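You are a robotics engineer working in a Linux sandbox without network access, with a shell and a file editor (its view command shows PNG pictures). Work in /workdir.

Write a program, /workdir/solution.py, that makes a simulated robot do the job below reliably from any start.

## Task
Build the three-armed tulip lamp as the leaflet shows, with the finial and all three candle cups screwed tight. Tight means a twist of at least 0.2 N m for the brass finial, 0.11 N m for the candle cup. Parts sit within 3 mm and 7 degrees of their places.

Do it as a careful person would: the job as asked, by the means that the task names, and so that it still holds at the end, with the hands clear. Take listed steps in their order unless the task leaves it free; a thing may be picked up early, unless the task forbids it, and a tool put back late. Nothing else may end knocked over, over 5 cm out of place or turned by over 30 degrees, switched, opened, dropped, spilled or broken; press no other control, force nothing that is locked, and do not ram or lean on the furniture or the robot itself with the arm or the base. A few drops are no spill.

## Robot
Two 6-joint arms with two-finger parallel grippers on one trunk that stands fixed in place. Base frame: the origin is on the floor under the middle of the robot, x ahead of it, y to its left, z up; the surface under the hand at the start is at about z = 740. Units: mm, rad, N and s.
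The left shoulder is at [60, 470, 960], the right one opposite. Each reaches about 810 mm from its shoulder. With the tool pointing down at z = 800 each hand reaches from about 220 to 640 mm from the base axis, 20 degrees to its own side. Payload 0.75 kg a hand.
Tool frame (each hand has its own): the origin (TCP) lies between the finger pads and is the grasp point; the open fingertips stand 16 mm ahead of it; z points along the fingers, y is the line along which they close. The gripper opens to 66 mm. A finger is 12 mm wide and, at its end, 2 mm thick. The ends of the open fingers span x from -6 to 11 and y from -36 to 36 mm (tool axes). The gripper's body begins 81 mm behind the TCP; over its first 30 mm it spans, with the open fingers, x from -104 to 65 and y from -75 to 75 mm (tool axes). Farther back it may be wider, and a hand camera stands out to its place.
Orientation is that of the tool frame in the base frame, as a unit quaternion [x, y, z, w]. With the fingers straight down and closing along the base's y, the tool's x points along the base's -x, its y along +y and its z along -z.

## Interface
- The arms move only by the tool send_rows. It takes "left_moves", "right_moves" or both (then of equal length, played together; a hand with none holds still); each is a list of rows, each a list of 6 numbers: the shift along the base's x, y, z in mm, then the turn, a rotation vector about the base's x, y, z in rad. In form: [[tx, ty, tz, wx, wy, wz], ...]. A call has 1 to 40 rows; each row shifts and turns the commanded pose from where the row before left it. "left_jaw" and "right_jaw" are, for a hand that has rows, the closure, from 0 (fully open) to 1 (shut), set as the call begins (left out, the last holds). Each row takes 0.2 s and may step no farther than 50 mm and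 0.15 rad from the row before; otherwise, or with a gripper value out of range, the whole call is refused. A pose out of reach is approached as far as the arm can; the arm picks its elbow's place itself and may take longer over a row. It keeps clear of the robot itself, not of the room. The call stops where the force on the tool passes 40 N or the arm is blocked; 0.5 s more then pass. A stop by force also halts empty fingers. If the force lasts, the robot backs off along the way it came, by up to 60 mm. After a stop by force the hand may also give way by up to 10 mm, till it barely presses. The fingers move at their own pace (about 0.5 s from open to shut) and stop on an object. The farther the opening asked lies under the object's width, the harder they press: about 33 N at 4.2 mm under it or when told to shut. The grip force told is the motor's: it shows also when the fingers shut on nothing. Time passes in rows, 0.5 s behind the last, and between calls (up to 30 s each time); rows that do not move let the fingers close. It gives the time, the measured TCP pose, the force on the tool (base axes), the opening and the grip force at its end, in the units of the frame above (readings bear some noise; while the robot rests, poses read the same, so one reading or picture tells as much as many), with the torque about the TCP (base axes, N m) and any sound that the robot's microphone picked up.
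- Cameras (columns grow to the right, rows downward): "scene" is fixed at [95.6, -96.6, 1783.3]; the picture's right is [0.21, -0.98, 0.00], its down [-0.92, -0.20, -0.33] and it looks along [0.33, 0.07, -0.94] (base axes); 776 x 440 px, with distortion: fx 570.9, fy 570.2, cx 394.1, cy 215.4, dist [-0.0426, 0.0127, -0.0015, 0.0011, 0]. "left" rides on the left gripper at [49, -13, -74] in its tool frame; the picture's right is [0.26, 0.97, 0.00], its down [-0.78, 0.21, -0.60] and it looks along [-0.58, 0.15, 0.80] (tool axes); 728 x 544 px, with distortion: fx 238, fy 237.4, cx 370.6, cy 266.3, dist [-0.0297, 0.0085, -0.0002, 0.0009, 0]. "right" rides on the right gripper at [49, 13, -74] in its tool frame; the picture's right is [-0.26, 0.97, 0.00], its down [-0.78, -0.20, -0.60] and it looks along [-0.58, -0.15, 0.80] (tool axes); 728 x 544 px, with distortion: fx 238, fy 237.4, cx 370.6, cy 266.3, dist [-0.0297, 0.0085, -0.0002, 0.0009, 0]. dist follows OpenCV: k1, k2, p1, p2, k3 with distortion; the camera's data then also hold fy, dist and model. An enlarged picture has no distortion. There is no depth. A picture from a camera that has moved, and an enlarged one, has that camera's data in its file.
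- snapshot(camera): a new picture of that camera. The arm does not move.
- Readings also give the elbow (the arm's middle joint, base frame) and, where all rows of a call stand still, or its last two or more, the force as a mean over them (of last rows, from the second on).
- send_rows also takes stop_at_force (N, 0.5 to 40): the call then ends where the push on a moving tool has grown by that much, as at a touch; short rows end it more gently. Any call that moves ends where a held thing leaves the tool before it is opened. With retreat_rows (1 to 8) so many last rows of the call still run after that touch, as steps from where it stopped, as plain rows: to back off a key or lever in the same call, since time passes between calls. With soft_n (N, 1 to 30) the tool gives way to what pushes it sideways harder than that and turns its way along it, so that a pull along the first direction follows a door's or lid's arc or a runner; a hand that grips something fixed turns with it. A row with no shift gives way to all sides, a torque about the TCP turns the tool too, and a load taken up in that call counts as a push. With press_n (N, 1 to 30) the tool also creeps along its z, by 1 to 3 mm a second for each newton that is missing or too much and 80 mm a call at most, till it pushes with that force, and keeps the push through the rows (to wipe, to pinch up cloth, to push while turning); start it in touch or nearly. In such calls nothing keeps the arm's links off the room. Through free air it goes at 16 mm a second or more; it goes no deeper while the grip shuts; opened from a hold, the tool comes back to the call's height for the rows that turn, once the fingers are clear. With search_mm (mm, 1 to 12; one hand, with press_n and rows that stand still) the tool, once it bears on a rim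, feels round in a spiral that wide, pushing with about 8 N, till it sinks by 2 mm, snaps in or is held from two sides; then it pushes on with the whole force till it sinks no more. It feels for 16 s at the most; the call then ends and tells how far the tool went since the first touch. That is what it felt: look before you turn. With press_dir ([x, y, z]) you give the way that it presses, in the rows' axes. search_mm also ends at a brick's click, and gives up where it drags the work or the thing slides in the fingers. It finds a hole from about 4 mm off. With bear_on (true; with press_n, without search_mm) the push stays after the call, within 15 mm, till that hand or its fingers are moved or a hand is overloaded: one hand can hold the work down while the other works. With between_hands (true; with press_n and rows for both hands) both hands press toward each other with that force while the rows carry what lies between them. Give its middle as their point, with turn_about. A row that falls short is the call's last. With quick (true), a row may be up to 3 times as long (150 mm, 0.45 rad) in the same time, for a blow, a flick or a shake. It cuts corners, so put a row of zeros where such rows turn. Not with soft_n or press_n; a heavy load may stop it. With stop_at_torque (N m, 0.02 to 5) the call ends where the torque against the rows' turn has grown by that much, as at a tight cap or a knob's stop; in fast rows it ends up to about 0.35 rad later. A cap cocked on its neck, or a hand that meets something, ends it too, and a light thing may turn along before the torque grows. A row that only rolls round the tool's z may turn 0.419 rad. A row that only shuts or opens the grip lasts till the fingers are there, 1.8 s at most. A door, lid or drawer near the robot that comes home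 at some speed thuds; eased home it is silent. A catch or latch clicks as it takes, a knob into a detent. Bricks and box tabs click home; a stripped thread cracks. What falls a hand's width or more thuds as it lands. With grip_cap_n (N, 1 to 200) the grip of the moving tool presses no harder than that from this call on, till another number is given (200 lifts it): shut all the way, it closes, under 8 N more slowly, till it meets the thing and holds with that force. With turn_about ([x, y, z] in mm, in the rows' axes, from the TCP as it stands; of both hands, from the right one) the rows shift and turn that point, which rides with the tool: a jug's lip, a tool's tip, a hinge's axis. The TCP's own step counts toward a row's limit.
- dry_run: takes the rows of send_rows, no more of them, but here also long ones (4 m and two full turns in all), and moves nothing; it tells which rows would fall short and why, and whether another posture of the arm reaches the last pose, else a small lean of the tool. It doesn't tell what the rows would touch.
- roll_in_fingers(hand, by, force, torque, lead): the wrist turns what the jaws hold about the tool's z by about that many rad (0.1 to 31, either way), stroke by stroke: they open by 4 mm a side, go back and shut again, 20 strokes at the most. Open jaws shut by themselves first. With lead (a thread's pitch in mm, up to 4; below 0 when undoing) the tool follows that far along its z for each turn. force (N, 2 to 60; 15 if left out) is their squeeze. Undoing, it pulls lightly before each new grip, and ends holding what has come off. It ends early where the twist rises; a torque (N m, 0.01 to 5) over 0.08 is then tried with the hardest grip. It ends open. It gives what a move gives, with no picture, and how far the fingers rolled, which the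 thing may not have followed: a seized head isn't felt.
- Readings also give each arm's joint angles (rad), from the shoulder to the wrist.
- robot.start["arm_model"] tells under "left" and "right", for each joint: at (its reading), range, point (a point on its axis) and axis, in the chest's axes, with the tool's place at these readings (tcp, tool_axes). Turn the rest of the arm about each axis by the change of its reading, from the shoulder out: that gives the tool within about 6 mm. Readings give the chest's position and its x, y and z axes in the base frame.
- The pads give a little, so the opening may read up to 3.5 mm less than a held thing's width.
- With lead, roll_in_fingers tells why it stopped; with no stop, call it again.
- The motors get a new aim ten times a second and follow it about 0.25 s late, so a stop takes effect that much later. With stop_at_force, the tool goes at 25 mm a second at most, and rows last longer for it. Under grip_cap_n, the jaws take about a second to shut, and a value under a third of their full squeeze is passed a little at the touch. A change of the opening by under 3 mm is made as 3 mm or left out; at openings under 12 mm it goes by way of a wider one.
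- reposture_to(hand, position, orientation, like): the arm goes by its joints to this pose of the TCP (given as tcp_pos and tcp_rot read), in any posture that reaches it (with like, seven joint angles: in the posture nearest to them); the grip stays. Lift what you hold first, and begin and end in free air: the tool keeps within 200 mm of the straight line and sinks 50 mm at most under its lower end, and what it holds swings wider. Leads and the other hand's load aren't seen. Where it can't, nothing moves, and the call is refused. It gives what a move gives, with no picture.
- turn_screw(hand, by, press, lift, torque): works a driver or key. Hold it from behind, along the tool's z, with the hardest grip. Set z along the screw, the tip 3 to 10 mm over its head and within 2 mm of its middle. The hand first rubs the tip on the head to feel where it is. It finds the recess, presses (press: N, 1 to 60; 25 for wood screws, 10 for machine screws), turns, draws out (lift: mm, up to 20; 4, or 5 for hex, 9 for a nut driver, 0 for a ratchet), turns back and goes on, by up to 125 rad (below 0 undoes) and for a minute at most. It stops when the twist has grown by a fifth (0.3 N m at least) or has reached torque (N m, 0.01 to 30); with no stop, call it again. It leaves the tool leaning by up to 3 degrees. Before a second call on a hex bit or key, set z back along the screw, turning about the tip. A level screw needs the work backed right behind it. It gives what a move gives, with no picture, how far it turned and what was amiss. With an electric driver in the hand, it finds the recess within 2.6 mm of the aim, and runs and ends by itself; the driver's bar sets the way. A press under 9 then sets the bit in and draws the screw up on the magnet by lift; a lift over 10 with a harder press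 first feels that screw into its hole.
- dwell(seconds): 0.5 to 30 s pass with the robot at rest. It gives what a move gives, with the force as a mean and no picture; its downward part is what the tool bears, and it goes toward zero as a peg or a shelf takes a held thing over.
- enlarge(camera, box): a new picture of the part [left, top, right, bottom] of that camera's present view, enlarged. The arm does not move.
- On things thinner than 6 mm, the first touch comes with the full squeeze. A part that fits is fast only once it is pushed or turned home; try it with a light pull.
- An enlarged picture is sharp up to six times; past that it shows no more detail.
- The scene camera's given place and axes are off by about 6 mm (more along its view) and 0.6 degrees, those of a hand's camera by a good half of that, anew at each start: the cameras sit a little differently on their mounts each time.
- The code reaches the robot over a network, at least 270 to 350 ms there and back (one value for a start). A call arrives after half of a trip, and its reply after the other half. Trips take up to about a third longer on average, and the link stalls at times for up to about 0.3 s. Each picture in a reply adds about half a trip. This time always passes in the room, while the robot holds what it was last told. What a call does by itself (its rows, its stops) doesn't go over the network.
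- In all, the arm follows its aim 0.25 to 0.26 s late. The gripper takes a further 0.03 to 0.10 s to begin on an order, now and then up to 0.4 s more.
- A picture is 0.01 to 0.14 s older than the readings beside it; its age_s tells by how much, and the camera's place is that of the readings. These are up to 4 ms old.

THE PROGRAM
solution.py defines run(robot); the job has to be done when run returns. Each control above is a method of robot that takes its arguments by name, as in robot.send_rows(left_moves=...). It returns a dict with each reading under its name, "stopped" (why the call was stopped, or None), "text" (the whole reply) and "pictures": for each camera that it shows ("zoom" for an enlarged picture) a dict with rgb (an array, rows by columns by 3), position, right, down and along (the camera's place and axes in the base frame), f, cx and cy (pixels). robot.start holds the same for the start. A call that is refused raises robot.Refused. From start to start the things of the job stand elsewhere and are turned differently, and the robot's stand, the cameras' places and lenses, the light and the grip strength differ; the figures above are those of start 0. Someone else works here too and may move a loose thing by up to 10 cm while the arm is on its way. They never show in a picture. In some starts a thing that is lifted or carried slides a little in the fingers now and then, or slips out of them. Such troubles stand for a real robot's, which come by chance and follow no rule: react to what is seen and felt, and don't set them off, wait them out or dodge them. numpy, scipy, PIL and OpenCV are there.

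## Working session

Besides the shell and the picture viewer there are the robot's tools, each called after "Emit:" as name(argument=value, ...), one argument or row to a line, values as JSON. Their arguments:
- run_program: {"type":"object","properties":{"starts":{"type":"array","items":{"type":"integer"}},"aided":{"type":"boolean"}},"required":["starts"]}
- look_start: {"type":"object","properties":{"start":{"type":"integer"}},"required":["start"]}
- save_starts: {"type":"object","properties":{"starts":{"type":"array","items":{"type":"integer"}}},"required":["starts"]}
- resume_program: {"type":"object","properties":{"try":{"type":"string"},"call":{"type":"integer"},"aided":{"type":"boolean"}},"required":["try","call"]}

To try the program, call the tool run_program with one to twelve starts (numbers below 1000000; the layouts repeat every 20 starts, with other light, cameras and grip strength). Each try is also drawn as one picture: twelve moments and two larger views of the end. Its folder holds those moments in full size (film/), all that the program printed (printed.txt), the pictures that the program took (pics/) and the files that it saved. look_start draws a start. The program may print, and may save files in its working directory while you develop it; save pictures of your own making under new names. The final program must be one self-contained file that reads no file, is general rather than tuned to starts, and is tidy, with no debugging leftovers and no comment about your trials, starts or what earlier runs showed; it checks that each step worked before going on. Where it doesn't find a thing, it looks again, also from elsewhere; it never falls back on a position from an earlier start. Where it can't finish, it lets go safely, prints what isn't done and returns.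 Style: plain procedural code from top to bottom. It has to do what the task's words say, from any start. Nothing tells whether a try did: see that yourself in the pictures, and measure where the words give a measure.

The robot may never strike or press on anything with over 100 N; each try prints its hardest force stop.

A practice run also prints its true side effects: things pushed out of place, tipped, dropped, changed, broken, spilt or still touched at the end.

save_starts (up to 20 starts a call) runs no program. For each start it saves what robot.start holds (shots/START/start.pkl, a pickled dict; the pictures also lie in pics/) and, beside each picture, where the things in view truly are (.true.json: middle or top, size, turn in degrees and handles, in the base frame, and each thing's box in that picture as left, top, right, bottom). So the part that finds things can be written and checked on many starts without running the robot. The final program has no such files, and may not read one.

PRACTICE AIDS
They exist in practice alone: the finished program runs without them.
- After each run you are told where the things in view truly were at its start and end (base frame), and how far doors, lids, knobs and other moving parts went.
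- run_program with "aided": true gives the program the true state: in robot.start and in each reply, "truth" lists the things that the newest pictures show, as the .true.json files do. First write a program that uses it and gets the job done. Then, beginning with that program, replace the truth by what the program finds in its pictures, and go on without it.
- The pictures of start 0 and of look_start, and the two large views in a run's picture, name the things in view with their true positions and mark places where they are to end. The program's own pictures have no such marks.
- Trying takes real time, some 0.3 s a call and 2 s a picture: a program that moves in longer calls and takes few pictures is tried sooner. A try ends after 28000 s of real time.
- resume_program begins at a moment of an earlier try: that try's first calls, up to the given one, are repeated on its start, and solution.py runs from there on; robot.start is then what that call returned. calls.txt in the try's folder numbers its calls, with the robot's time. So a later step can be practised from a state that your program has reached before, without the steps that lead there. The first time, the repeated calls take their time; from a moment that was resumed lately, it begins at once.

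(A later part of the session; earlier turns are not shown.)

```bash
cd /workdir; cat src/e_arm.py src/g_plan.py
```

```text
# ---------------------------------------------------------------- moving the arms
# Joint vectors q are readings. A hand's error model turns them into the true pose of its tool:
# six joint offsets, a shift of the whole arm, and a small remainder that changes with the posture.

JOINTS = [0, 1, 3, 4, 5, 6]
SCALE = np.array([1, 1, 1, 200, 200, 200.0])


class Trouble(Exception):
    """A step did not work."""


def new_hand(robot, side, slot):
    model, chest = robot.start['arm_model'][side], np.round(robot.start['chest position'])
    rest = pose(model['tcp'] + chest, Rotation.from_matrix(np.transpose(model['tool_axes'])).as_matrix())
    picture = robot.start['pictures'][side]
    gains = colour_balance(picture['rgb'])
    view = view_of(picture, gains)
    told_mount = inv(rest) @ view['told']
    hand = dict(robot=robot, side=side, slot=slot, rest=rest, at=np.array(model['at'])[JOINTS],
                points=np.array(model['point'])[JOINTS] + chest, axes=unit(np.array(model['axis'])[JOINTS]),
                limits=np.array(model['range'])[JOINTS], error=np.zeros(15), command=rest, way=np.zeros(6),
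                friction=np.ones(6), lag_doubt=np.tile(np.diag([0.003 ** 2, 0.2 ** 2]), (6, 1, 1)),
                gains=gains, lens={key: view[key] for key in ('f', 'centre', 'size')},
                told_mount=told_mount, mount=told_mount, held=None, grip=None)
    take_reading(hand, robot.start)
    hand['seen_at'] = hand['q']
    return hand


def forward(hand, q):
    """The tool's pose at these joint angles, and its step for each joint."""
    R, p, axes, points = np.eye(3), np.zeros(3), [], []
    for axis, point, angle in zip(hand['axes'], hand['points'], q - hand['at']):
        axes.append(R @ axis)
        points.append(R @ point + p)
        R = R @ turn(axis * angle)
        p = points[-1] - R @ point
    T = pose(p, R) @ hand['rest']
    return T, np.vstack([np.cross(axes, T[:3, 3] - points).T, np.transpose(axes)])


def inverse(hand, T, q):
    """The joint angles near q that come closest to the pose T, and by how much they miss it."""
    for _ in range(25):
        at, J = forward(hand, q)
        miss, J = step_between(at, T) * SCALE, J * SCALE[:, None]
        if np.linalg.norm(miss) < 0.01:
            break
        step = np.linalg.solve(J.T @ J + (1 + 3 * np.linalg.norm(miss)) * np.eye(6), J.T @ miss)
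        q = q + step * min(1, 0.4 / abs(step).max())
    return q, np.linalg.norm(miss)


def tool_pose(hand, q=None):
    T = forward(hand, (hand['q'] if q is None else q) + hand['error'][:6])[0]
    return nudged(pose(hand['error'][6:9]) @ T, hand['error'][9:])


def joints_for(hand, T, near=None):
    """The readings at which the tool truly has the pose T; None if the arm can't go there with ease."""
    offsets, shift, rest = np.split(hand['error'], [6, 9])
    goal = pose(-shift) @ T @ inv(nudged(pose(), rest))
    wrist = carry(goal, (0, 0, -200)) - hand['points'][1]
    if np.linalg.norm(wrist) > 600:
        return None
    if near is None:
        bearing, sense = np.arctan2(wrist[1], wrist[0]), hand['axes'][0, 2]
        near = np.array([sense * bearing, 0.1, 1.3, 0, 1.5, sense * wrap(bearing - yaw_of(T) + np.pi)])
    q, miss = inverse(hand, goal, near + offsets)
    q = q - offsets
    inside = (q > hand['limits'][:, 0] + 0.04).all() and (q < hand['limits'][:, 1] - 0.04).all()
    return q if miss < 0.1 and inside and q[2] > 0.45 and q[4] > 0.25 else None


def take_reading(hand, reply):
    side = hand['side']
    read = pose(reply[side + '_tcp_pos'], Rotation.from_quat(reply[side + '_tcp_rot']).as_matrix())
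    angles = np.array(reply[side + '_joint angles'])[JOINTS]
    at, J = forward(hand, angles)
    weight = np.repeat([1 / 0.1, 1 / 0.0007], 3)
    A, b = np.vstack([J * weight[:, None], np.eye(6) / 0.0006]), np.r_[step_between(at, read) * weight, np.zeros(6)]
    hand['q'] = angles + np.linalg.lstsq(A, b, rcond=None)[0]
    hand['width'] = reply[side + '_grip_width']
    hand['twist'] = -read[:3, 2] @ reply[side + '_wrist_torque']


def sag_and_band(hand, q):
    """A moving joint trails its command by the sag plus or minus the band of its friction."""
    T, J = forward(hand, q)
    arm = (lever(T[:3, 3], carry(T, (0, 0, -150))) @ J)[2, 1] / 500
    return np.array([0, 6.5 + 32 * arm, -6.5, 0, 0, 0]) / 1000, np.array([3, 5.7 + 16 * abs(arm), 6.7, 2.3, 3.3, 3]) / 1000


def lead(hand, q, way):
    sag, band = sag_and_band(hand, q)
    return sag + way * band * hand['friction']


def rows_to(hand, goal):
    """Rows that take the command to the goal; they are rounded as the robot rounds them."""
    step = step_between(hand['command'], goal)
    count = int(max(np.linalg.norm(step[:3]) / 48, np.linalg.norm(step[3:]) / 0.145)) + 1
    row = np.r_[(step[:3] / count).round(1), (step[3:] / count).round(4)]
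    for _ in range(count):
        hand['command'] = moved(hand['command'], row)
    return [row.tolist()] * count


def forget_command(hand):
    """After a stop the command lies wherever the robot left it; it is found again while moving."""
    hand['command'], hand['way'] = forward(hand, hand['q'])[0], np.zeros(6)
    hand['lag_doubt'][:, 0, 0] += 0.02 ** 2


def send(hand, rows, **options):
    """Plays the rows; tells whether they ran to their end."""
    for k in range(0, len(rows), 40):
        reply = hand['robot'].send_rows(**{hand['side'] + '_moves': rows[k:k + 40]}, **options)
        take_reading(hand, reply)
        if reply['stopped'] or any('out of reach' in key for key in reply):
            forget_command(hand)
            if hand['held'] and 'left the tool' in (reply['stopped'] or ''):
                raise Trouble(f"the {hand['held']['kind']} has slipped out of the fingers")
            return False
    return True


def learn_lag(hand, goal, travel):
    """Shares what each joint fell short by between a shift of its command and its friction."""
    band, shift = sag_and_band(hand, goal)[1], np.zeros(6)
    for j in np.flatnonzero(abs(hand['way']) == 1):
        doubt, h = hand['lag_doubt'][j], np.array([1, hand['way'][j] * band[j]])
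        doubt += np.diag([0.0004 ** 2 + min(0.01 * travel, 0.004) ** 2, 0.01 ** 2])
        short, expected = goal[j] - hand['q'][j], h @ doubt @ h + 0.0005 ** 2
        gain = doubt @ h / max(expected, abs(short) * np.sqrt(expected) / 3)
        shift[j], more = gain * short
        hand['friction'][j] = np.clip(hand['friction'][j] + more, 0.3, 2.5)
        doubt -= np.outer(gain, h @ doubt)
    hand['command'] = moved(hand['command'], -forward(hand, goal)[1] @ shift)


def follow(hand, path, free=True, rest=1):
    """Leads the joints along a path of joint vectors, one a row. In free air it learns their lag.
    Friction alone can stop a stretched arm for a moment, so it tries again from where it stands."""
    for _ in range(3):
        rows, before, start = [], hand['q'], hand['q']
        for q in path:
            hand['way'] = np.where(abs(q - before) > 2e-4, np.sign(q - before), hand['way'] if rows else 0)
            rows += rows_to(hand, forward(hand, q + lead(hand, q, hand['way']))[0])
            before = q
        if send(hand, rows + [[0.0] * 6] * rest):
            if free:
                learn_lag(hand, before, abs(before - start).max())
            return
        path = path[np.argmin(np.linalg.norm(np.array(path) - hand['q'], axis=1)):]
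        path = [q for a, b in zip([hand['q']] + path, path) for q in ((a + b) / 2, b)]
    raise Trouble(f"the {hand['side']} hand is blocked")


def straight(hand, q, T, end, pace):
    """Joint vectors from q to end, which is the pose T, along which the tool goes straight by pace mm a row."""
    A = tool_pose(hand, q)
    count = int(max(1.4 * np.linalg.norm(T[:3, 3] - A[:3, 3]) / pace, 280 * abs(end - q).max() / pace, 18 * abs(end - q)[:3].max() ** 0.5)) + 1
    path = []
    for t in np.arange(1, count) / count:
        t = t * t * (3 - 2 * t)
        guess = q + t * (end - q)
        at = pose(A[:3, 3] + t * (T[:3, 3] - A[:3, 3]), tool_pose(hand, guess)[:3, :3])
        exact = joints_for(hand, at, guess)
        path.append(guess if exact is None else exact)
    return path + [end]


def miss_of(hand, T, point=(0, 0, 0)):
    """How far a point that rides with the tool is from where it would be at the pose T."""
    return carry(T, point) - carry(tool_pose(hand), point)


def move(hand, T, pace=20.0, free=True):
    """Moves the tool straight to the true pose T nearby; slow moves wait for the arm to come to rest."""
    end = joints_for(hand, T, hand['q'])
    if end is None:
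        raise Trouble(f"the {hand['side']} hand can't reach {T[:3, 3].round()}")
    follow(hand, straight(hand, hand['q'], T, end, pace), free, 4 if pace < 6 else 1)


def relax(hand, sink=0.0):
    """Takes the strain off the joints, so that the tool stays put, or bears down a little, when it is shaken."""
    hand['way'] = np.zeros(6)
    send(hand, rows_to(hand, raised(forward(hand, hand['q'] + lead(hand, hand['q'], 0))[0], -sink)) + [[0.0] * 6] * 2)


def close_in(hand, T, within, point=(0, 0, 0)):
    """Comes down to the pose T until a point of the tool ends that near to the line over its place.
    The soft joints are most precise in even steps that all go the same way."""
    for attempt in range(5):
        if attempt:
            move(hand, raised(T, 17), 8)
        for height in (16, 10, 5, 0):
            if -miss_of(hand, T)[2] > height + 2.5:
                move(hand, raised(T, height), 5)
        if np.linalg.norm(miss_of(hand, T, point)[:2]) < within * (1 + 0.25 * attempt):
            return
    if np.linalg.norm(miss_of(hand, T, point)) > 4:
        raise Trouble(f"the {hand['side']} hand does not get to {T[:3, 3].round()}")


def permitted(hand, T):
    """Whether the robot lets the tool come down to the pose T, which may be too near to its own body."""
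    low = joints_for(hand, T)
    high = None if low is None else joints_for(hand, raised(T, 60), low)
    if high is None:
        return False
    path = [hand['command']] + [forward(hand, q)[0] for q in (*np.linspace(hand['q'], high, 4)[1:], low + lead(hand, low, np.sign(low - high)))]
    reply = hand['robot'].dry_run(**{hand['side'] + '_moves': [step_between(A, B).tolist() for A, B in zip(path, path[1:])]})
    return not any('fall short' in key and '4' in value.split('(')[0] for key, value in reply.items())


def roll(hand, angle, rest=1, pace=0.4, **options):
    """Turns the tool about its own axis, clockwise from above; tells whether it turned all the way."""
    count = int(abs(angle) / pace) + 1
    row = np.r_[0, 0, 0, (hand['command'][:3, 2] * angle / count).round(4)]
    for _ in range(count):
        hand['command'] = moved(hand['command'], row)
    return send(hand, [row.tolist()] * count + [[0.0] * 6] * rest, **options)


def set_jaw(hand, width, squeeze=200):
    send(hand, [[0.0] * 6], grip_cap_n=squeeze, **{hand['side'] + '_jaw': float(np.clip(1 - width / 66, 0, 1))})


# ---------------------------------------------------------------- planning moves

def box_cloud(lo, hi, gap):
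    axes = [np.linspace(a, b, int((b - a) / gap) + 2) for a, b in zip(lo, hi)]
    return np.stack(np.meshgrid(*axes), -1).reshape(-1, 3)


def obstacles(world, without=()):
    """Points on everything that the hand must keep clear of: things, racks, the leaflet and the robot's platform."""
    clouds = [cloud_of(thing) for thing in standing(world) if not any(thing is other for other in without)]
    clouds += [carry(T, box_cloud(P.min(0), P.max(0), 9)) for P, T in racks(world)]
    (_, y0, _), (x1, y1, z1) = PLATFORM
    clouds += [box_cloud((x1 - 90, y0, z1), (x1, y1, z1), 12), box_cloud((x1, y0, TABLE), (x1, y1, z1), 12)]
    candles = [T[:3, 3] for _, T in racks(world, 'candle')]
    if candles:
        x, y, _ = np.median(candles, 0)
        board = box_cloud((x + 65, y - 230, TABLE), (x + 65, y + 200, TABLE + 340), 14)
        clouds.append(board + np.outer(board[:, 2] - TABLE, (0.38, 0, 0)))
    return np.vstack(clouds)


def clearance(hulls, T, points):
    """The gap between the gripper at the pose T and the nearest of the points, up to 40 mm."""
    X, gap = carry(inv(T), points), 40.0
    X = X[np.linalg.norm(X, axis=1) < 260]
    for P, planes in hulls:
        near = X[((X > P.min(0) - gap) & (X < P.max(0) + gap)).all(1)]
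        if len(near):
            gap = min(gap, (near @ planes[:, :3].T + planes[:, 3]).max(1).min())
    return gap


def lowest(hulls, T):
    return min(carry(T, P)[:, 2].min() for P, _ in hulls)


def moving_hulls(hand):
    hulls = gripper_hulls(hand['width'])
    if hand['held']:
        P = cloud_of(hand['held'])
        hulls.append((P, ConvexHull(P).equations))
    return hulls


def awkwardness(hand, T, rise, hulls, points, wrist=None):
    """How unwelcome it is to bring the tool down by rise to the pose T; infinite if that can't be done."""
    if T[2, 2] > -0.4 or abs(T[2, 1]) > 0.4:
        return np.inf
    tips, body = lowest(hulls, T) - TABLE, lowest(hulls[:len(GRIPPER_BODY)], T) - TABLE
    if tips < -1.5 or body < 4:
        return np.inf
    gap = min(body, *(clearance(hulls, raised(T, h), points) for h in np.linspace(0, rise, 4)))
    low = joints_for(hand, T) if gap > 1.5 else None
    high = None if low is None else joints_for(hand, raised(T, rise), low)
    if high is None:
        return np.inf
    stretch = max(0.95 - min(low[2], high[2]), 0)
    strain = max(abs(low[5]) - 2.5, 0) + max(low[4] - 2.0, 0) + max(0.7 - high[4], 0) + max(1.2 - tips, 0)
    return 40 / (gap + 2) + 20 * stretch ** 2 + 4 * strain + 0.5 * abs(low[3]) + (0.1 * abs(low[5]) if wrist is None else abs(low[5] - wrist))


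def opening(grip):
    return min(66.0, grip['width'] + 12)


def spins(kind):
    """The turns about its axis that leave a part as it was."""
    return [upright(0, 0, 0, spin) for spin in np.arange(0, 2 * np.pi - 0.01, PARTS[kind]['period'] or deg(15))]


def choose_grip(world, hand, thing, goal=None, rise=0.0):
    """The best way to hold a thing so that it can be picked up, and lowered by rise to the goal; None if there is none."""
    kind, points, best = thing['kind'], obstacles(world, [thing]), (np.inf, None)
    set_jaw(hand, opening(PARTS[kind]['grips'][0]))
    for way in PARTS[kind]['grips']:
        if way['cost'] + 1.5 > best[0]:
            break
        hulls, poses = gripper_hulls(opening(way)), [spin @ way['pose'] for spin in spins(kind)]
        costs = np.array([way['cost'] + awkwardness(hand, thing['pose'] @ G, 60, hulls, points) for G in poses])
        if goal is not None and costs.min() < best[0]:
            costs += min(awkwardness(hand, goal @ G, rise, hulls, points) for G in poses)
        for k in np.argsort(costs)[:6]:
            if costs[k] < best[0] and permitted(hand, pose((-3, 0, 0)) @ thing['pose'] @ poses[k]):
                best = costs[k], dict(way, pose=poses[k])
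    return best[1]


def best_spin(world, hand, goal, rise, wrist=None):
    """The turn about its axis in which the held part is best lowered to the goal; None if it can't be."""
    points, hulls = obstacles(world), gripper_hulls(opening(hand['grip']))
    options = [(awkwardness(hand, goal @ spin @ inv(hand['held']['pose']), rise, hulls, points, wrist), spin)
               for spin in spins(hand['held']['kind'])]
    cost, spin = min(options, key=lambda option: option[0])
    return spin if np.isfinite(cost) else None


def within_reach(hand, T, near):
    """The pose T and its joints, drawn toward the shoulder as far as needed to reach it; T and None if that fails."""
    outward = unit((T[:3, 3] - hand['points'][1]) * (1, 1, 0))
    for shift, spin in product((0, -6, -15, 15, -30, 30, -50, 50, -80, -120), (0, 0.25, -0.25)):
        at = pose(shift * outward) @ T @ upright(0, 0, 0, spin)
        q = joints_for(hand, at, near)
        if q is not None:
            return at, q
    return T, None


def travel(world, hand, T):
    """Takes the tool to the pose T: up, across and down, as low as is clear of everything."""
    start, end = tool_pose(hand), joints_for(hand, T)
    if end is None:
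        raise Trouble(f"the {hand['side']} hand can't reach {T[:3, 3].round()}")
    points, hulls = obstacles(world), moving_hulls(hand)
    wanted = min(14, clearance(hulls, start, points) - 1, clearance(hulls, T, points) - 1)
    level = max(start[2, 3], T[2, 3])
    if np.linalg.norm(T[:3, 3] - start[:3, 3]) > 90:
        level = max(level, *(TABLE + 115 + at[2, 3] - lowest(hulls, at) for at in (start, T)))
    best, pace = (-np.inf, None), 18.0 if hand['held'] else 25.0
    for z in np.arange(level, max(level + 1, 1130), 18):
        up, over = within_reach(hand, raised(start, z - start[2, 3]), hand['q']), within_reach(hand, raised(T, z - T[2, 3]), end)
        if up[1] is None or over[1] is None:
            continue
        path = [hand['q']]
        for at, q in (up, over, (T, end)):
            if abs(q - path[-1]).max() > 0.003:
                path += straight(hand, path[-1], at, q, pace)
        gap = min(clearance(hulls, tool_pose(hand, q), points) for q in path + [(a + b) / 2 for a, b in zip(path, path[1:])])
        best = max(best, (gap, path[1:] or [end]), key=lambda option: option[0])
        if gap >= wanted:
            break
    if best[0] < min(wanted, 3):
        raise Trouble(f"the {hand['side']} hand finds no clear way to {T[:3, 3].round()}")
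    follow(hand, best[1])


def vantage(world, hand, T, targets):
    """A pose near T, and no lower, from which the camera sees the targets well."""
    points, hulls = obstacles(world), moving_hulls(hand)
    ahead, aside = unit(-T[:3, 0] * (1, 1, 0)), unit(T[:3, 1] * (1, 1, 0))
    options = []
    for rise in (0, 20, 45):
        for shift in (0 * ahead, 20 * ahead, 40 * ahead, 60 * ahead, 25 * aside, -25 * aside):
            at = pose(shift + rise * UP) @ T
            if clearance(hulls, at, points) > 5 and joints_for(hand, at) is not None:
                seen = np.mean([visible(world, hand, hand['lens'], thing, at) for thing in targets])
                options.append((seen - 0.004 * np.linalg.norm(shift) - 0.004 * rise, at))
    best = (at for _, at in sorted(options, key=lambda option: -option[0]) if at[0, 3] > 270 or permitted(hand, at))
    return next(best, within_reach(hand, T, None)[0])


def viewpoint(world, hand, thing, marks=()):
    """A pose anywhere over a thing from which the camera sees it, and these marks, well."""
    points, hulls = obstacles(world), moving_hulls(hand)
    top = np.r_[middle_of(thing)[:2], cloud_of(thing)[:, 2].max()]
    poses = [pose(top + rise * UP, pointing_down(yaw, tilt)) for rise in (45, 90, 150) for yaw in deg(np.arange(0, 360, 30)) for tilt in deg([0, 20])]
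    options = sorted([(awkwardness(hand, T, 20, hulls, points) + 0.02 * (T[2, 3] - top[2]), T) for T in poses], key=lambda option: option[0])
    options = [(cost - 8 * np.mean([visible(world, hand, hand['lens'], other, T) for other in (thing, thing, *marks)]), T)
               for cost, T in options[:10] if np.isfinite(cost)]
    if not options:
        raise Trouble(f"the {hand['side']} hand can't get a look at the {thing['kind']}")
    return min(options, key=lambda option: option[0])[1]


def back_off(world, hand):
    """Draws the hand straight up till it is clear of everything."""
    T, hulls, points = tool_pose(hand), moving_hulls(hand), obstacles(world)
    clear = (rise for rise in range(0, 130, 15) if clearance(hulls, raised(T, rise), points) > 12 and lowest(hulls, T) + rise > TABLE + 60)
    rise = next(clear, 130)
    if rise:
        move(hand, within_reach(hand, raised(T, rise), hand['q'])[0], 8, free=False)


def park(world, hand):
    T = pose((310, 410 * np.sign(hand['points'][1, 1]), 1000), pointing_down(0))
    if np.linalg.norm(miss_of(hand, T)) > 30:
        travel(world, hand, T)


def take_turn(world, side):
    """Parks the other hand and gives this one."""
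    for hand in world['hands'].values():
        if hand['side'] != side:
            park(world, hand)
    world['turn'] = side
    return world['hands'][side]


def sides_for(kind):
    """Both hands, first that on whose side the part belongs."""
    return ('left', 'right') if PARTS[kind]['side'] == 'left' else ('right', 'left')
```

```bash
cd /workdir; sed -n 1,380p src/h_job.py
```

```text
# ---------------------------------------------------------------- looking round

# Where the hands look from: x, y (mirrored for the left hand), z, azimuth and tilt in degrees.
LOOKOUTS = [(360, -200, 960, 50, 0), (300, -330, 960, 0, 0), (480, -260, 990, 0, -10), (480, -460, 990, -20, -10),
            (300, -400, 960, 110, -10), (330, -480, 960, -40, 0), (330, -100, 960, 60, -10), (470, -150, 990, 20, -10),
            (280, -230, 960, -60, 0), (560, -350, 990, 20, 0), (270, -170, 960, 110, -10)]


def go_to_lookout(world, hand, k):
    x, y, z, yaw, tilt = LOOKOUTS[k]
    mirror = -np.sign(hand['points'][1, 1])
    T = pose((x, mirror * y, z), pointing_down(deg(mirror * yaw), deg(tilt)))
    points, hulls = obstacles(world), moving_hulls(hand)
    while clearance(hulls, T, points) < 25:
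        T = raised(T, 20)
    if np.linalg.norm(miss_of(hand, T)) > 15:
        travel(world, hand, within_reach(hand, T, None)[0])


def look_round(world, hand, kinds=tuple(PARTS)):
    """Checks the known things against a whole picture, and looks in it for the missing ones."""
    view = photograph(world, hand)
    review(world, hand, view)
    search(world, hand, view, kinds)


def survey(world, side, kinds, least=0):
    """Looks from one place after the other until no part of these kinds is missing."""
    hand = take_turn(world, side)
    for k in range(len(LOOKOUTS)):
        if k >= least and not any(missing(world, kind) for kind in kinds):
            break
        try:
            go_to_lookout(world, hand, k)
        except Trouble:
            continue
        look_round(world, hand, kinds)


def find_all(world):
    """Looks for all missing parts, first with the hand on whose side they belong."""
    for choice, side in product((0, 1), world['hands']):
        kinds = [kind for kind in PARTS if missing(world, kind) and sides_for(kind)[choice] == side]
        if kinds:
            survey(world, side, kinds)


# ---------------------------------------------------------------- picking up and putting down

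def clear_above(T, thing, gap):
    """The pose T, raised till the fingertips are that far over the top of a thing."""
    return raised(T, cloud_of(thing)[:, 2].max() - lowest(gripper_hulls(66), T) + gap)


def shut_on(hand, kind, grip, squeeze):
    relax(hand)
    set_jaw(hand, 0, squeeze)
    if not -3.5 - 0.06 * grip['width'] < hand['width'] - grip['width'] < 3:
        raise Trouble(f'the fingers have not closed on the {kind}')
    hand['grip'] = grip


def gripping(hand):
    return hand['width'] > 0.7 * hand['grip']['width'] - 2


def check_grip(world, hand):
    """Finds how the held part lies in the fingers now; it may have slid."""
    held, pad = hand['held'], hand['grip']['pad']
    if not gripping(hand):
        raise Trouble(f"the {held['kind']} has slipped out of the fingers")
    loosen(world, [held], (0.1, 0.05, 0.2, 0.001, 0.003, 0.001), pad)
    for margin, spread, least in ((10, (2, 0.3, 4, 0.03, 0.1, 0.02), 0.3), (30, (5, 0.5, 8, 0.1, 0.3, 0.05), 0.4)):
        view = photograph(world, hand, carry(tool_pose(hand), cloud_of(held)), margin)
        if observe_moved(world, hand, view, held, [held], spread, pad, least):
            break


def reach_for(world, hand, thing, grip, goal=None, rise=0.0):
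    """Takes a close look at a thing and shuts the fingers on it in that grip, or in another that suits its goal."""
    kind = thing['kind']
    set_jaw(hand, 66)
    travel(world, hand, vantage(world, hand, clear_above(thing['pose'] @ grip['pose'], thing, 22), [thing]))
    look_round(world, hand)
    if not known(world, thing) or not observe(world, hand, photograph(world, hand, cloud_of(thing)), thing, 0.3):
        raise Trouble(f'the {kind} is no longer where it was')
    set_jaw(hand, opening(grip))
    T = thing['pose'] @ grip['pose']
    if np.isinf(awkwardness(hand, T, 40, moving_hulls(hand), obstacles(world, [thing]))) or not permitted(hand, T):
        grip = choose_grip(world, hand, thing, goal, rise)
        if grip is None:
            raise Trouble(f'the {kind} cannot be taken as planned')
        set_jaw(hand, opening(grip))
        T = thing['pose'] @ grip['pose']
    T = raised(T, max(TABLE + 1 - lowest(moving_hulls(hand), T), 0))
    travel(world, hand, clear_above(T, thing, 14))
    if opening(grip) < grip['width'] + 11.5:
        close_in(hand, clear_above(T, thing, 3), 1.5, grip['pad'])
    elif -miss_of(hand, T)[2] > 30:
        move(hand, raised(T, 22), 8)
    close_in(hand, T, 1.0, grip['pad'])
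    shut_on(hand, kind, grip, PARTS[kind]['squeeze'])


def pick_up(world, hand, thing, grip, goal, rise):
    """Grips a loose thing, which counts as held from now on."""
    reach_for(world, hand, thing, grip, goal, rise)
    grip, in_hand = hand['grip'], inv(tool_pose(hand)) @ thing['pose']
    in_hand[1, 3] -= carry(in_hand @ grip['pose'], grip['pad'])[1]
    if in_rack(thing):
        thing['state'] = 'rack'
    else:
        forget(world, thing)
    hand['held'] = enter(world, thing['kind'], 'held', in_hand, np.zeros(6))
    loosen(world, [hand['held']], (0.5, 0.25, 0.6, 0.006, 0.008, 0.015), grip['pad'])
    check_grip(world, hand)


def lift(world, hand):
    """Draws the held part up off the table or out of its rack."""
    T = tool_pose(hand)
    for height in (10, 20, 32):
        move(hand, raised(T, height), 6, free=False)
        if -miss_of(hand, T)[2] < height - 16:
            move(hand, T, 6, free=False)
            raise Trouble(f"the {hand['held']['kind']} is stuck")
    check_grip(world, hand)


def lower(hand, T, entry, end, push):
    """Lowers the tool in short steps over the pose T till it is down to end or held up. The soft arm presses with
    a few newtons before it counts as held up, and harder, by push, once it is well below the entry."""
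    height = -miss_of(hand, T)[2]
    while True:
        height -= 5.5
        move(hand, raised(T, height), 4, free=False)
        reached = -miss_of(hand, T)[2]
        if reached > height + (push if end + 1 < reached < entry - 5 else 4) or reached < end - 4:
            return reached


def draw_off(hand, thing):
    """Opens the fingers and draws them off a part."""
    set_jaw(hand, opening(hand['grip']))
    move(hand, within_reach(hand, clear_above(tool_pose(hand), thing, 14), hand['q'])[0], 10)
    set_jaw(hand, 66)


def part_with(world, hand, state, T, spread, base=None):
    """The held part counts from now on as standing at the pose T."""
    held, hand['held'] = hand['held'], None
    forget(world, held)
    return enter(world, held['kind'], state, T, spread, base)


def leave_standing(world, hand, goal):
    """Lets go of the held part, which rests at about the goal, and looks where it is."""
    kind = hand['held']['kind']
    relax(hand)
    T = pose(np.r_[(tool_pose(hand) @ hand['held']['pose'])[:2, 3], goal[2, 3]], goal[:3, :3])
    for rack in things_of(world, 'rack'):
        if np.linalg.norm(rack['pose'][:3, 3] - T[:3, 3]) < 10:
            forget(world, rack)
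    thing = part_with(world, hand, 'loose', T, (2.5, 2.5, *loose_spread(kind, T)[2:]))
    draw_off(hand, thing)
    travel(world, hand, vantage(world, hand, raised(tool_pose(hand), 15), [thing]))
    if not observe(world, hand, photograph(world, hand, cloud_of(thing)), thing):
        forget(world, thing)
        raise Trouble(f'the {kind} has not stayed where it was put')
    return thing


def in_the_way(world, kind, xy, margin=0.0):
    """Whether a loose part would be hit there by the foot on its way, or be out of reach under the lamp's arms."""
    site = np.array(world['site'][:2])
    way = [at for foot in things_of(world, 'loose', 'foot') for at in np.linspace(foot['pose'][:2, 3], site, 20)]
    return np.linalg.norm(np.array(way + [site]) - xy, axis=1).min() < PARTS['foot']['radius'] + PARTS[kind]['radius'] + 10 + margin or \
        kind in ('pan', 'cup', 'candle', 'shade') and np.linalg.norm(xy - site) < 155 + margin


def free_spots(world, hand, kind, near):
    """A few places on the table with room all round, in easy reach of this hand and of that which is to fit the part.
    Their x axis points away from this hand's shoulder."""
    points, shoulder, fitter = obstacles(world)[:, :2], hand['points'][1, :2], world['hands'][PARTS[kind]['side']]['points'][1, :2]
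    options = []
    for xy in map(np.array, product(np.arange(250, 540, 15), np.arange(*world['span'], 15))):
        reach = np.linalg.norm(xy - shoulder)
        if reach > 260 and not in_the_way(world, kind, xy, 20):
            room = np.linalg.norm(points - xy, axis=1).min() - PARTS[kind]['radius']
            strain = 0.3 * max(reach - 460, 0) + 0.3 * max(np.linalg.norm(xy - fitter) - 520, 0) + 0.03 * np.linalg.norm(xy - near[:2])
            options += [(min(room, 90) - strain, *xy, np.arctan2(*(xy - shoulder)[::-1]))] * bool(room > 30)
    spots = []
    for _, x, y, bearing in sorted(options, reverse=True):
        if len(spots) < 3 and all(np.linalg.norm(spot[:2, 3] - (x, y)) > 70 for spot in spots):
            spots.append(upright(x, y, 0, bearing))
    return spots


def resting_places(world, hand, kind, near):
    """The poses in which a part may be put down, the most upright first; for an arm first those in its rack."""
    places = [rack['pose'] for rack in things_of(world, 'rack', 'arm')
              if kind == 'arm' and not rack.get('missed') and vacant(world, kind, rack['pose'])]
    spots = free_spots(world, hand, kind, near)
    return places + [spot @ resting(kind, R) for R in [np.eye(3)] * (kind != 'arm') + PARTS[kind]['falls'] for spot in spots]


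def put_down(world, hand, places):
    """Lowers the held part to the first of these places that it can be brought to, and lets go of it."""
    held = hand['held']
    spin, goal = next(((spin, goal) for goal in places if (spin := best_spin(world, hand, goal, 45)) is not None), (None, None))
    if goal is None:
        raise Trouble(f"there is no place to put the {held['kind']} down")
    travel(world, hand, raised(goal @ spin @ inv(held['pose']), 42))
    check_grip(world, hand)
    T = goal @ spin @ inv(held['pose'])
    close_in(hand, raised(T, 22), 1.0, hand['grip']['pad'])
    if lower(hand, T, 19, 0, 4) > 10:
        for rack in things_of(world, 'rack', held['kind']):
            rack['missed'] = rack.get('missed') or np.linalg.norm(rack['pose'][:3, 3] - goal[:3, 3]) < 10
        raise Trouble(f"the {held['kind']} does not come to rest")
    return leave_standing(world, hand, goal @ spin)


def rearrange(world, thing):
    """Moves a loose part to a free place within reach, with either hand, and rights it as far as one move can."""
    kind = thing['kind']
    options = [(side, goal) for side in sides_for(kind) for goal in resting_places(world, world['hands'][side], kind, middle_of(thing))
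               if lean_of(goal) < lean_of(thing['pose']) + 0.2]
    for side, goal in sorted(options, key=lambda option: round(lean_of(option[1]), 1)):
        if np.linalg.norm(middle_of(thing) - world['hands'][side]['points'][1]) > 830:
            continue
        hand = take_turn(world, side)
        grip = choose_grip(world, hand, thing, goal, 50)
        if grip:
            pick_up(world, hand, thing, grip, goal, 50)
            lift(world, hand)
            return put_down(world, hand, [goal] + resting_places(world, hand, kind, goal[:3, 3]))
    raise Trouble(f'there is no way to take the {kind}')


# ---------------------------------------------------------------- building

# In the leaflet's order: the part that carries a part, its seat there, the parts that show where that is, and its play.
SEATS = {'bead': ('foot', (0, 0, 60), ('foot',), (0.4, 0.4, 0.2, 0.002, 0.002, 0.001)),
         'hub': ('foot', (0, 0, 88), ('foot', 'bead'), (0.4, 0.4, 0.2, 0.003, 0.003, 0.04)),
         'finial': ('foot', (0, 0, 120), ('hub', 'foot'), (0.2, 0.2, 0.4, 0.002, 0.002, 0.001)),
         'arm': ('hub', (24, 0, 20), ('hub',), (0.5, 0.5, 0.3, 0.015, 0.015, 0.025)),
         'pan': ('arm', (71, 0, 21), ('arm',), (0.4, 0.4, 0.3, 0.004, 0.004, 0.001)),
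         'cup': ('arm', (71, 0, 24), ('pan', 'arm'), (0.2, 0.2, 0.4, 0.003, 0.003, 0.001)),
         'candle': ('cup', (0, 0, 16), ('cup', 'pan'), (0.5, 0.5, 1.0, 0.02, 0.02, 0.001)),
         'shade': ('cup', (0, 0, 16), ('cup', 'pan', 'candle'), (0.8, 0.8, 0.5, 0.01, 0.01, 0.001))}


def built(world, kind, branch=0):
    """The part of this kind on that branch of the lamp, or on its stem; None if there is none yet."""
    return next((thing for thing in things_of(world, 'built', kind) if PARTS[kind]['count'] == 1 or thing['branch'] == branch), None)


def seat_of(world, kind, branch):
    base, at = SEATS[kind][:2]
    return built(world, base, branch)['pose'] @ upright(0, 0, 0, branch * deg(120) if kind == 'arm' else 0) @ pose(at)


def seated(world, kind, branch, T):
    """The pose in its seat that a part takes from the pose T nearby."""
    seat, period = seat_of(world, kind, branch), PARTS[kind]['period'] or 0.001
    return seat @ upright(0, 0, 0, period * np.rint(yaw_of(inv(seat) @ T) / period))


def marks_of(world, kind, branch):
    return [built(world, mark, branch) for mark in SEATS[kind][2]]


def with_riders(world, thing):
    """A part of the lamp and, if it is an arm, all that it carries."""
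    riders = [built(world, kind, thing['branch']) for kind in ('pan', 'cup', 'candle', 'shade') if thing['kind'] == 'arm']
    return [thing] + [rider for rider in riders if rider]


def off_seat(world, kind, branch, T):
    """How far the pose T is beside and above a seat."""
    x, y, z = (inv(seat_of(world, kind, branch)) @ T)[:3, 3]
    return np.hypot(x, y), z


def open_places(world):
    """The places of the lamp that are not finished, in the leaflet's order."""
    return [(kind, branch) for kind in PARTS for branch in range(PARTS[kind]['count'])
            if not (built(world, kind, branch) or {}).get('sound')]


def look_at_lamp(world, hand, marks, fresh=None, least=0.3):
    """Takes a close look at these parts of the lamp, which may have been nudged as a whole, and at a fresh part,
    which may not sit where it should. Tells whether any of the marks is seen, and whether the fresh part is."""
    points = np.vstack([cloud_of(thing) for thing in marks + [fresh] * bool(fresh)])
    view = photograph(world, hand, points[points[:, 2] > min(points[:, 2].max() - 75, marks[0]['pose'][2, 3] + 60)])
    seen, axis = False, built(world, 'foot')['pose'][:3, 3]
    for thing in marks:
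        if seen:
            observe(world, hand, view, thing)
        else:
            seen = observe_moved(world, hand, view, thing, things_of(world, 'built'), (2.5, 2.5, 0, 0, 0, 0.04), axis)
    if fresh is None:
        return seen, False
    return seen, observe_moved(world, hand, view, fresh, with_riders(world, fresh), (0.7, 0.7, 4, 0.05, 0.05, 0.02), fresh['pose'][:3, 3], least)


def inspect(world, hand, thing, least=0.3):
    """Looks at a part of the lamp and notes whether it sits in its place; tells whether it is seen at all."""
    kind, branch = thing['kind'], thing['branch']
    marks = marks_of(world, kind, branch)
    for near in [True] * bool(np.linalg.norm(middle_of(thing) - tool_pose(hand)[:3, 3]) < 100) + [False]:
        travel(world, hand, vantage(world, hand, raised(tool_pose(hand), 5), [thing]) if near else viewpoint(world, hand, thing, marks[:1]))
        if look_at_lamp(world, hand, marks, thing, least)[1]:
            beside, above = off_seat(world, kind, branch, thing['pose'])
            thing['sound'] = beside < 2.5 and above < 2 and thing.get('tight', not PARTS[kind]['thread'])
            return True
    return False


def find_lamp(world, hand):
    """Finds the lamp again after it may have been pushed or turned, and checks that its arms are still home."""
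    foot, hub, arms, lamp = built(world, 'foot'), built(world, 'hub'), things_of(world, 'built', 'arm'), things_of(world, 'built')
    travel(world, hand, viewpoint(world, hand, hub or foot))
    view = photograph(world, hand)
    for shift in (12, 45):
        if observe_moved(world, hand, view, foot, lamp, (shift, shift, 0, 0, 0, 0.05), foot['pose'][:3, 3]):
            break
    if hub:
        observe_moved(world, hand, view, hub, lamp, (0, 0, 0, 0, 0, 0.2 if arms else 0.45), foot['pose'][:3, 3])
    for arm in arms:
        inspect(world, hand, arm)


def press_in(world, hand, branch, T):
    """Lowers the held part toward its seat, at which the tool has the pose T; tells whether it can be left there."""
    kind, part = hand['held']['kind'], PARTS[hand['held']['kind']]
    lower(hand, T, part['entry'], part['thread'], part['push'])
    check_grip(world, hand)
    beside, above = off_seat(world, kind, branch, tool_pose(hand) @ hand['held']['pose'])
    return beside < 5 and -6 < above < (0.6 * part['entry'] + 0.4 * part['thread'] if part['push'] > 5 or part['thread'] else 2.5)


def insert(world, hand, branch):
    """Brings the held part into its seat (a screw: onto the start of its thread, with the wrist wound back)."""
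    held = hand['held']
    kind, part = held['kind'], PARTS[held['kind']]
    entry, marks = part['entry'], marks_of(world, kind, branch)
    spin = best_spin(world, hand, seat_of(world, kind, branch), entry + 21, -2.4 if part['thread'] else None)
    if spin is None:
        raise Trouble(f'the {kind} is held so that it cannot be put in its place')
    for _ in range(5):
        travel(world, hand, vantage(world, hand, raised(seat_of(world, kind, branch) @ spin @ inv(held['pose']), entry + 22), marks))
        check_grip(world, hand)
        if not look_at_lamp(world, hand, marks)[0]:
            raise Trouble(f'the place for the {kind} is not seen')
        T = seat_of(world, kind, branch) @ spin @ inv(held['pose'])
        travel(world, hand, within_reach(hand, raised(T, entry + 24), None)[0])
        close_in(hand, raised(T, entry + 2.5), 0.8, carry(held['pose'], (0, 0, part['cloud'][:, 2].min())))
        if press_in(world, hand, branch, T):
            return
        move(hand, raised(T, entry + 12), 8, free=False)
    raise Trouble(f'the {kind} does not go into its place')


def leave_on_lamp(world, hand, branch):
    """Stops pressing; the held part now belongs to the lamp."""
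    kind, at = hand['held']['kind'], tool_pose(hand) @ hand['held']['pose']
    above = off_seat(world, kind, branch, at)[1]
    T = raised(seated(world, kind, branch, at), PARTS[kind]['thread'] or above * (above > 2.5))
    relax(hand)
    thing = part_with(world, hand, 'built', T, SEATS[kind][3], built(world, SEATS[kind][0], branch))
    thing['branch'] = branch
    loosen(world, things_of(world, 'built'), (0.5, 0.5, 0, 0, 0, 0.008), built(world, 'foot')['pose'][:3, 3])
    return thing


def screw_grip(hand, thing, wrist):
```

```bash
cd /workdir; sed -n 381,700p src/h_job.py
```

```text
    """The pose in which the tool holds a screw from straight above, with the wrist's last joint at that angle."""
    T = thing['pose'] @ PARTS[thing['kind']]['grips'][0]['pose']
    T = T @ upright(0, 0, 0, yaw_of(inv(T) @ tool_pose(hand)) - hand['q'][5])
    q = joints_for(hand, T, hand['q'] * (1, 1, 1, 1, 1, 0))
    return T @ upright(0, 0, 0, wrist - (0 if q is None else q[5]))


def take_again(world, hand, thing, wrist, squeeze):
    """Opens the fingers, winds the wrist back to that angle and grips the screw anew."""
    kind, grip = thing['kind'], PARTS[thing['kind']]['grips'][0]
    off = difference(screw_grip(hand, thing, hand['q'][5]), tool_pose(hand))
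    set_jaw(hand, opening(grip))
    if np.linalg.norm(off[:3]) < 15 and np.linalg.norm(off[3:5]) < 0.08:
        move(hand, raised(tool_pose(hand), 8), 8, free=False)
        roll(hand, wrist - hand['q'][5], 2)
    else:
        back_off(world, hand)
        travel(world, hand, clear_above(screw_grip(hand, thing, wrist), thing, 10))
    if not any(look_at_lamp(world, hand, marks_of(world, kind, thing['branch']), thing)):
        raise Trouble(f'the {kind} is not where it was')
    T = screw_grip(hand, thing, hand['q'][5])
    close_in(hand, T, 1.8)
    shut_on(hand, kind, grip, squeeze)
    return T


def tighten(hand, T, needed):
    """Turns the gripped screw in small steps while bearing down on it, so that the lamp stays put;
    tells whether it took well more than the needed twist, beyond the wrist's own friction."""
    move(hand, raised(T, -10), 5, free=False)
    felt, wanted = [0.0, 0.0], needed + 0.085
    while len(felt) < 32 and np.mean(felt[-2:]) < wanted:
        roll(hand, 0.03 if felt[-1] < wanted else 0.005, 2)
        felt.append(hand['twist'] - 0.035)
    roll(hand, -felt[-1] / 10)
    relax(hand, 2)
    return np.mean(felt[-2:]) >= wanted or np.mean(sorted(felt)[-4:]) > needed + 0.045


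def stroke(world, hand, thing, slowly):
    """Turns a screw with a light grip; tells whether it ran freely all the way."""
    span = 1.9 if slowly else 2.7
    take_again(world, hand, thing, -span, 15 if slowly else 12)
    relax(hand, 4)
    start = hand['q'][5]
    ran = roll(hand, min(span - start, 2 * span), pace=0.1 if slowly else 0.4, stop_at_torque=0.07)
    thing['pose'] = raised(thing['pose'], -(hand['q'][5] - start) / (2 * np.pi))
    loosen(world, [thing], (0, 0, 0.3, 0, 0, 0), thing['pose'][:3, 3])
    return ran


def screw(world, hand, thing):
    """Runs a part down its thread, stroke by stroke and the last ones slowly, and tightens it."""
    kind = thing['kind']

    def height():
        return off_seat(world, kind, thing['branch'], thing['pose'])[1]
    for _ in range(18):
        if not stroke(world, hand, thing, height() < 1.5) or height() < -1.2:
            T = take_again(world, hand, thing, -1.0, 200)
            if height() < 2.5 and tighten(hand, T, PARTS[kind]['tight']):
                thing['tight'] = True
                return
    raise Trouble(f'the {kind} does not get tight')


def press_home(world, hand, thing):
    """Grips a part that has stuck above its seat and pushes it down."""
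    kind, grip = thing['kind'], choose_grip(world, hand, thing)
    if grip is None:
        raise Trouble(f'the {kind} cannot be reached to press it home')
    reach_for(world, hand, thing, grip)
    seat = seated(world, kind, thing['branch'], thing['pose'])
    lower(hand, seat @ hand['grip']['pose'], np.inf, 0, PARTS[kind]['push'])
    relax(hand)
    shift, stack = seat @ inv(thing['pose']), with_riders(world, thing)
    for other in stack:
        other['pose'] = shift @ other['pose']
    loosen(world, stack, SEATS[kind][3], seat[:3, 3])
    draw_off(hand, thing)


def fetch(world, kind, seat):
    """Lifts a loose part of this kind for its seat, after moving it to a better place if need be; gives the hand.
    It takes first one that has not been tried yet, stands upright, is clear of the robot and near the seat."""
    loose, rise = things_of(world, 'loose', kind), PARTS[kind]['entry'] + 25
    if not loose:
        raise Trouble(f'no {kind} is found')
    thing = min(loose, key=lambda thing: (thing.get('tries', 0), fallen(thing['pose']), middle_of(thing)[0] < 240,
                                          np.linalg.norm(middle_of(thing) - seat[:3, 3])))
    thing['tries'] = thing.get('tries', 0) + 1
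    for _ in range(4):
        for side in sides_for(kind) if kind == 'arm' or not fallen(thing['pose']) else ():
            hand = take_turn(world, side)
            grip = choose_grip(world, hand, thing, seat, rise)
            if grip:
                pick_up(world, hand, thing, grip, seat, rise)
                lift(world, hand)
                return hand
        thing = rearrange(world, thing)
    raise Trouble(f'the {kind} cannot be brought to the lamp')


def mount(world, kind, branch):
    """Fits a part to the lamp, going on from wherever an earlier attempt has left it."""
    part, thing = PARTS[kind], built(world, kind, branch)
    hand = next((hand for hand in world['hands'].values() if hand['held']), None)
    fresh = thing is None
    if fresh:
        hand = take_turn(world, hand['side']) if hand else fetch(world, kind, seat_of(world, kind, branch))
        insert(world, hand, branch)
        thing = leave_on_lamp(world, hand, branch)
        if not part['thread'] or hand['side'] != part['side']:
            draw_off(hand, thing)
    if part['thread'] or not fresh:
        hand = take_turn(world, part['side'])
    for attempt in range(3):
        if part['thread'] and (attempt or not thing.get('tight')):
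            screw(world, hand, thing)
            draw_off(hand, thing)
        elif attempt:
            press_home(world, hand, thing)
        if not inspect(world, hand, thing):
            if len(with_riders(world, thing)) == 1 and not thing.get('tight'):
                forget(world, thing)
            raise Trouble(f'the {kind} is not seen in its place')
        if thing['sound']:
            look_round(world, hand)
            if kind == 'cup':
                inspect(world, hand, built(world, 'arm', branch))
            elif kind == 'finial' or not open_places(world):
                find_lamp(world, hand)
            return
    raise Trouble(f'the {kind} does not sit in its place')


def choose_site(world):
    """Where the lamp is to stand, and the direction of its first arm, so that both hands reach all its studs."""
    fixed = np.vstack([cloud_of(thing) for thing in things_of(world, 'loose', 'arm')] + [carry(T, P) for P, T in racks(world)])
    left, right = (world['hands'][side]['points'][1, :2] for side in ('left', 'right'))
    options = []
    for x, y, yaw in product((265, 280, 295), np.arange(-140, 20, 5), deg(np.arange(15, 100, 5))):
        around = yaw + deg([0, 120, 240])
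        studs = (x, y) + 95 * np.c_[np.cos(around), np.sin(around)]
        far_left, far_right = (np.linalg.norm(studs - shoulder, axis=1).max() for shoulder in (left, right))
        cramped = np.linalg.norm(fixed[:, :2] - (x, y), axis=1).min() < PARTS['foot']['radius'] + 16
        options.append((cramped, far_left + 5 * max(far_right - 550, 0), (x, y, yaw)))
    return min(options)[2]


def take_stock(world):
    """Calibrates the hands' cameras, finds all parts and chooses the lamp's site."""
    for side in ('left', 'right'):
        hand, views = take_turn(world, side), []
        for k in (1, 0):
            go_to_lookout(world, hand, k)
            views.append(photograph(world, hand))
        find_mount(hand, views)
        survey(world, side, [kind for kind in PARTS if PARTS[kind]['side'] == side], 5)
    find_all(world)
    if missing(world, 'foot') or not racks(world):
        raise Trouble('the foot or the racks are not found')
    across = [middle_of(thing)[1] for thing in world['things']]
    world['span'], world['site'] = (min(across), max(across) + 10), choose_site(world)


def place_foot(world):
    """Clears the site and slides the heavy foot there, taking some of its weight."""
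    if missing(world, 'foot'):
        raise Trouble('the foot is not found')
    for thing in things_of(world, 'loose'):
        if thing['kind'] != 'foot' and known(world, thing) and not in_rack(thing) and in_the_way(world, thing['kind'], middle_of(thing)[:2]):
            rearrange(world, thing)
    hand, (x, y, yaw) = take_turn(world, 'right'), world['site']
    foot, goal = next(iter(things_of(world, 'loose', 'foot')), None), upright(x, y, TABLE, yaw)
    grip = foot and choose_grip(world, hand, foot, goal, 80)
    if not grip:
        raise Trouble('there is no way to take the foot')
    pick_up(world, hand, foot, grip, goal, 80)
    spin = best_spin(world, hand, goal, 60)
    if spin is None:
        raise Trouble('the foot is held so that it cannot be put in its place')
    slide_to(hand, goal @ spin @ inv(hand['held']['pose']))
    check_grip(world, hand)
    leave_standing(world, hand, goal).update(state='built', branch=0, sound=True)


def slide_to(hand, T):
    """Slides what the tool grips over the table, taking some of its weight."""
    move(hand, raised(tool_pose(hand), 7), 4, free=False)
    move(hand, raised(T, 7), 8, free=False)
    move(hand, T, 4, free=False)


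def astray(world):
    """The shift and the clockwise turn that would bring the lamp back to its site, if it is too far off for the hands."""
    hub = built(world, 'hub')['pose']
    shift, spun = world['site'][:2] - hub[:2, 3], wrap(yaw_of(hub) - world['site'][2], deg(120))
    if np.linalg.norm(shift) > 20 or abs(spun) > 0.2:
        return shift, 0.0 if abs(spun) < 0.1 else spun % deg(120)
    return None


def shift_lamp(world, shift, angle):
    """Slides and turns the lamp by its tight finial, the way that tightens it."""
    hand, finial, axis = take_turn(world, 'right'), built(world, 'finial'), built(world, 'foot')['pose'][:3, 3]
    world['shifts'] += 1
    change = upright(*(axis + np.r_[shift, 0]), -angle) @ pose(-axis)
    slide_to(hand, change @ take_again(world, hand, finial, -angle / 2, 200))
    relax(hand)
    for thing in things_of(world, 'built'):
        thing['pose'] = change @ thing['pose']
    draw_off(hand, finial)
    find_lamp(world, hand)


def next_step(world):
    """Does the next step; of three like ones, that farthest from the hand, so that the others are not in its way."""
    kind, holding = open_places(world)[0][0], things_of(world, 'held')
    if world['site'] is None:
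        take_stock(world)
    elif kind == 'foot':
        place_foot(world)
    elif kind in ('arm', 'pan', 'cup', 'candle') and world['shifts'] < 3 and astray(world) and not holding:
        shift_lamp(world, *astray(world))
    else:
        shoulder = world['hands'][PARTS[kind]['side']]['points'][1]
        branches = [branch for other, branch in open_places(world) if other == kind and not (holding and built(world, kind, branch))]
        mount(world, kind, max(branches, key=lambda k: np.linalg.norm(seat_of(world, kind, k)[:3, 3] - shoulder)))


# ---------------------------------------------------------------- when something has gone wrong

def free_hand(world, hand, keep_arm=False):
    """Gets a hand clear of everything and has it put down what it still holds."""
    held = hand['held']
    if held:
        set_jaw(hand, 0, PARTS[held['kind']]['squeeze'])
        if not gripping(hand):
            forget(world, held)
            hand['held'] = None
        elif held['kind'] == 'foot':
            leave_standing(world, hand, resting('foot'))
    if not hand['held'] and hand['width'] < 63:
        relax(hand)
        set_jaw(hand, min(hand['width'] + 12, 66))
    back_off(world, hand)
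    if not hand['held']:
        set_jaw(hand, 66)
    elif not (keep_arm and held['kind'] == 'arm'):
        kind, at = held['kind'], tool_pose(hand) @ held['pose']
        as_held = [spot @ resting(kind, at[:3, :3]) for spot in free_spots(world, hand, kind, at[:3, 3])]
        put_down(world, hand, resting_places(world, hand, kind, at[:3, 3]) + as_held)


def find_in_place(world, hand):
    """Looks whether the missing part that is next to be fitted has dropped into a seat."""
    kind = open_places(world)[0][0]
    for branch in range(PARTS[kind]['count']):
        if kind in SEATS and missing(world, kind) and not built(world, kind, branch):
            T = raised(seat_of(world, kind, branch), PARTS[kind]['thread'])
            thing = enter(world, kind, 'built', T, SEATS[kind][3], built(world, SEATS[kind][0], branch))
            thing['branch'] = branch
            if not inspect(world, hand, thing, 0.45):
                forget(world, thing)


def recover(world, failures):
    """Frees the hands after a step that went wrong, and finds out where things are now."""
    hand = world['hands'][world['turn']]
    free_hand(world, hand, keep_arm=failures == 1)
    look_round(world, hand)
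    if built(world, 'foot'):
        find_lamp(world, hand)
    if not hand['held']:
        find_all(world)
        if open_places(world):
            find_in_place(world, take_turn(world, sides_for(open_places(world)[0][0])[0]))


def withdraw(world):
    """Leaves the hands empty and clear of everything."""
    for hand in world['hands'].values():
        for _ in range(3):
            try:
                free_hand(world, hand)
                park(world, hand)
                break
            except (Trouble, hand['robot'].Refused) as trouble:
                print(trouble)


def build(world):
    """Does one step after the other; after a step that went wrong it finds out how things stand and goes on."""
    failures, steps = 0, 0
    while open_places(world) and failures < 7 and steps < 70:
        steps += 1
        try:
            if failures:
                recover(world, failures)
            if open_places(world):
                next_step(world)
            failures = 0
        except (Trouble, world['hands']['left']['robot'].Refused) as trouble:
            print(f'{trouble}; looking again')
            failures += 1


def run(robot):
    world = new_world(robot)
    build(world)
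    withdraw(world)
    left = [kind for kind, _ in open_places(world)]
    print('Not done: ' + ', '.join(left) if left else 'The lamp is built.')
```

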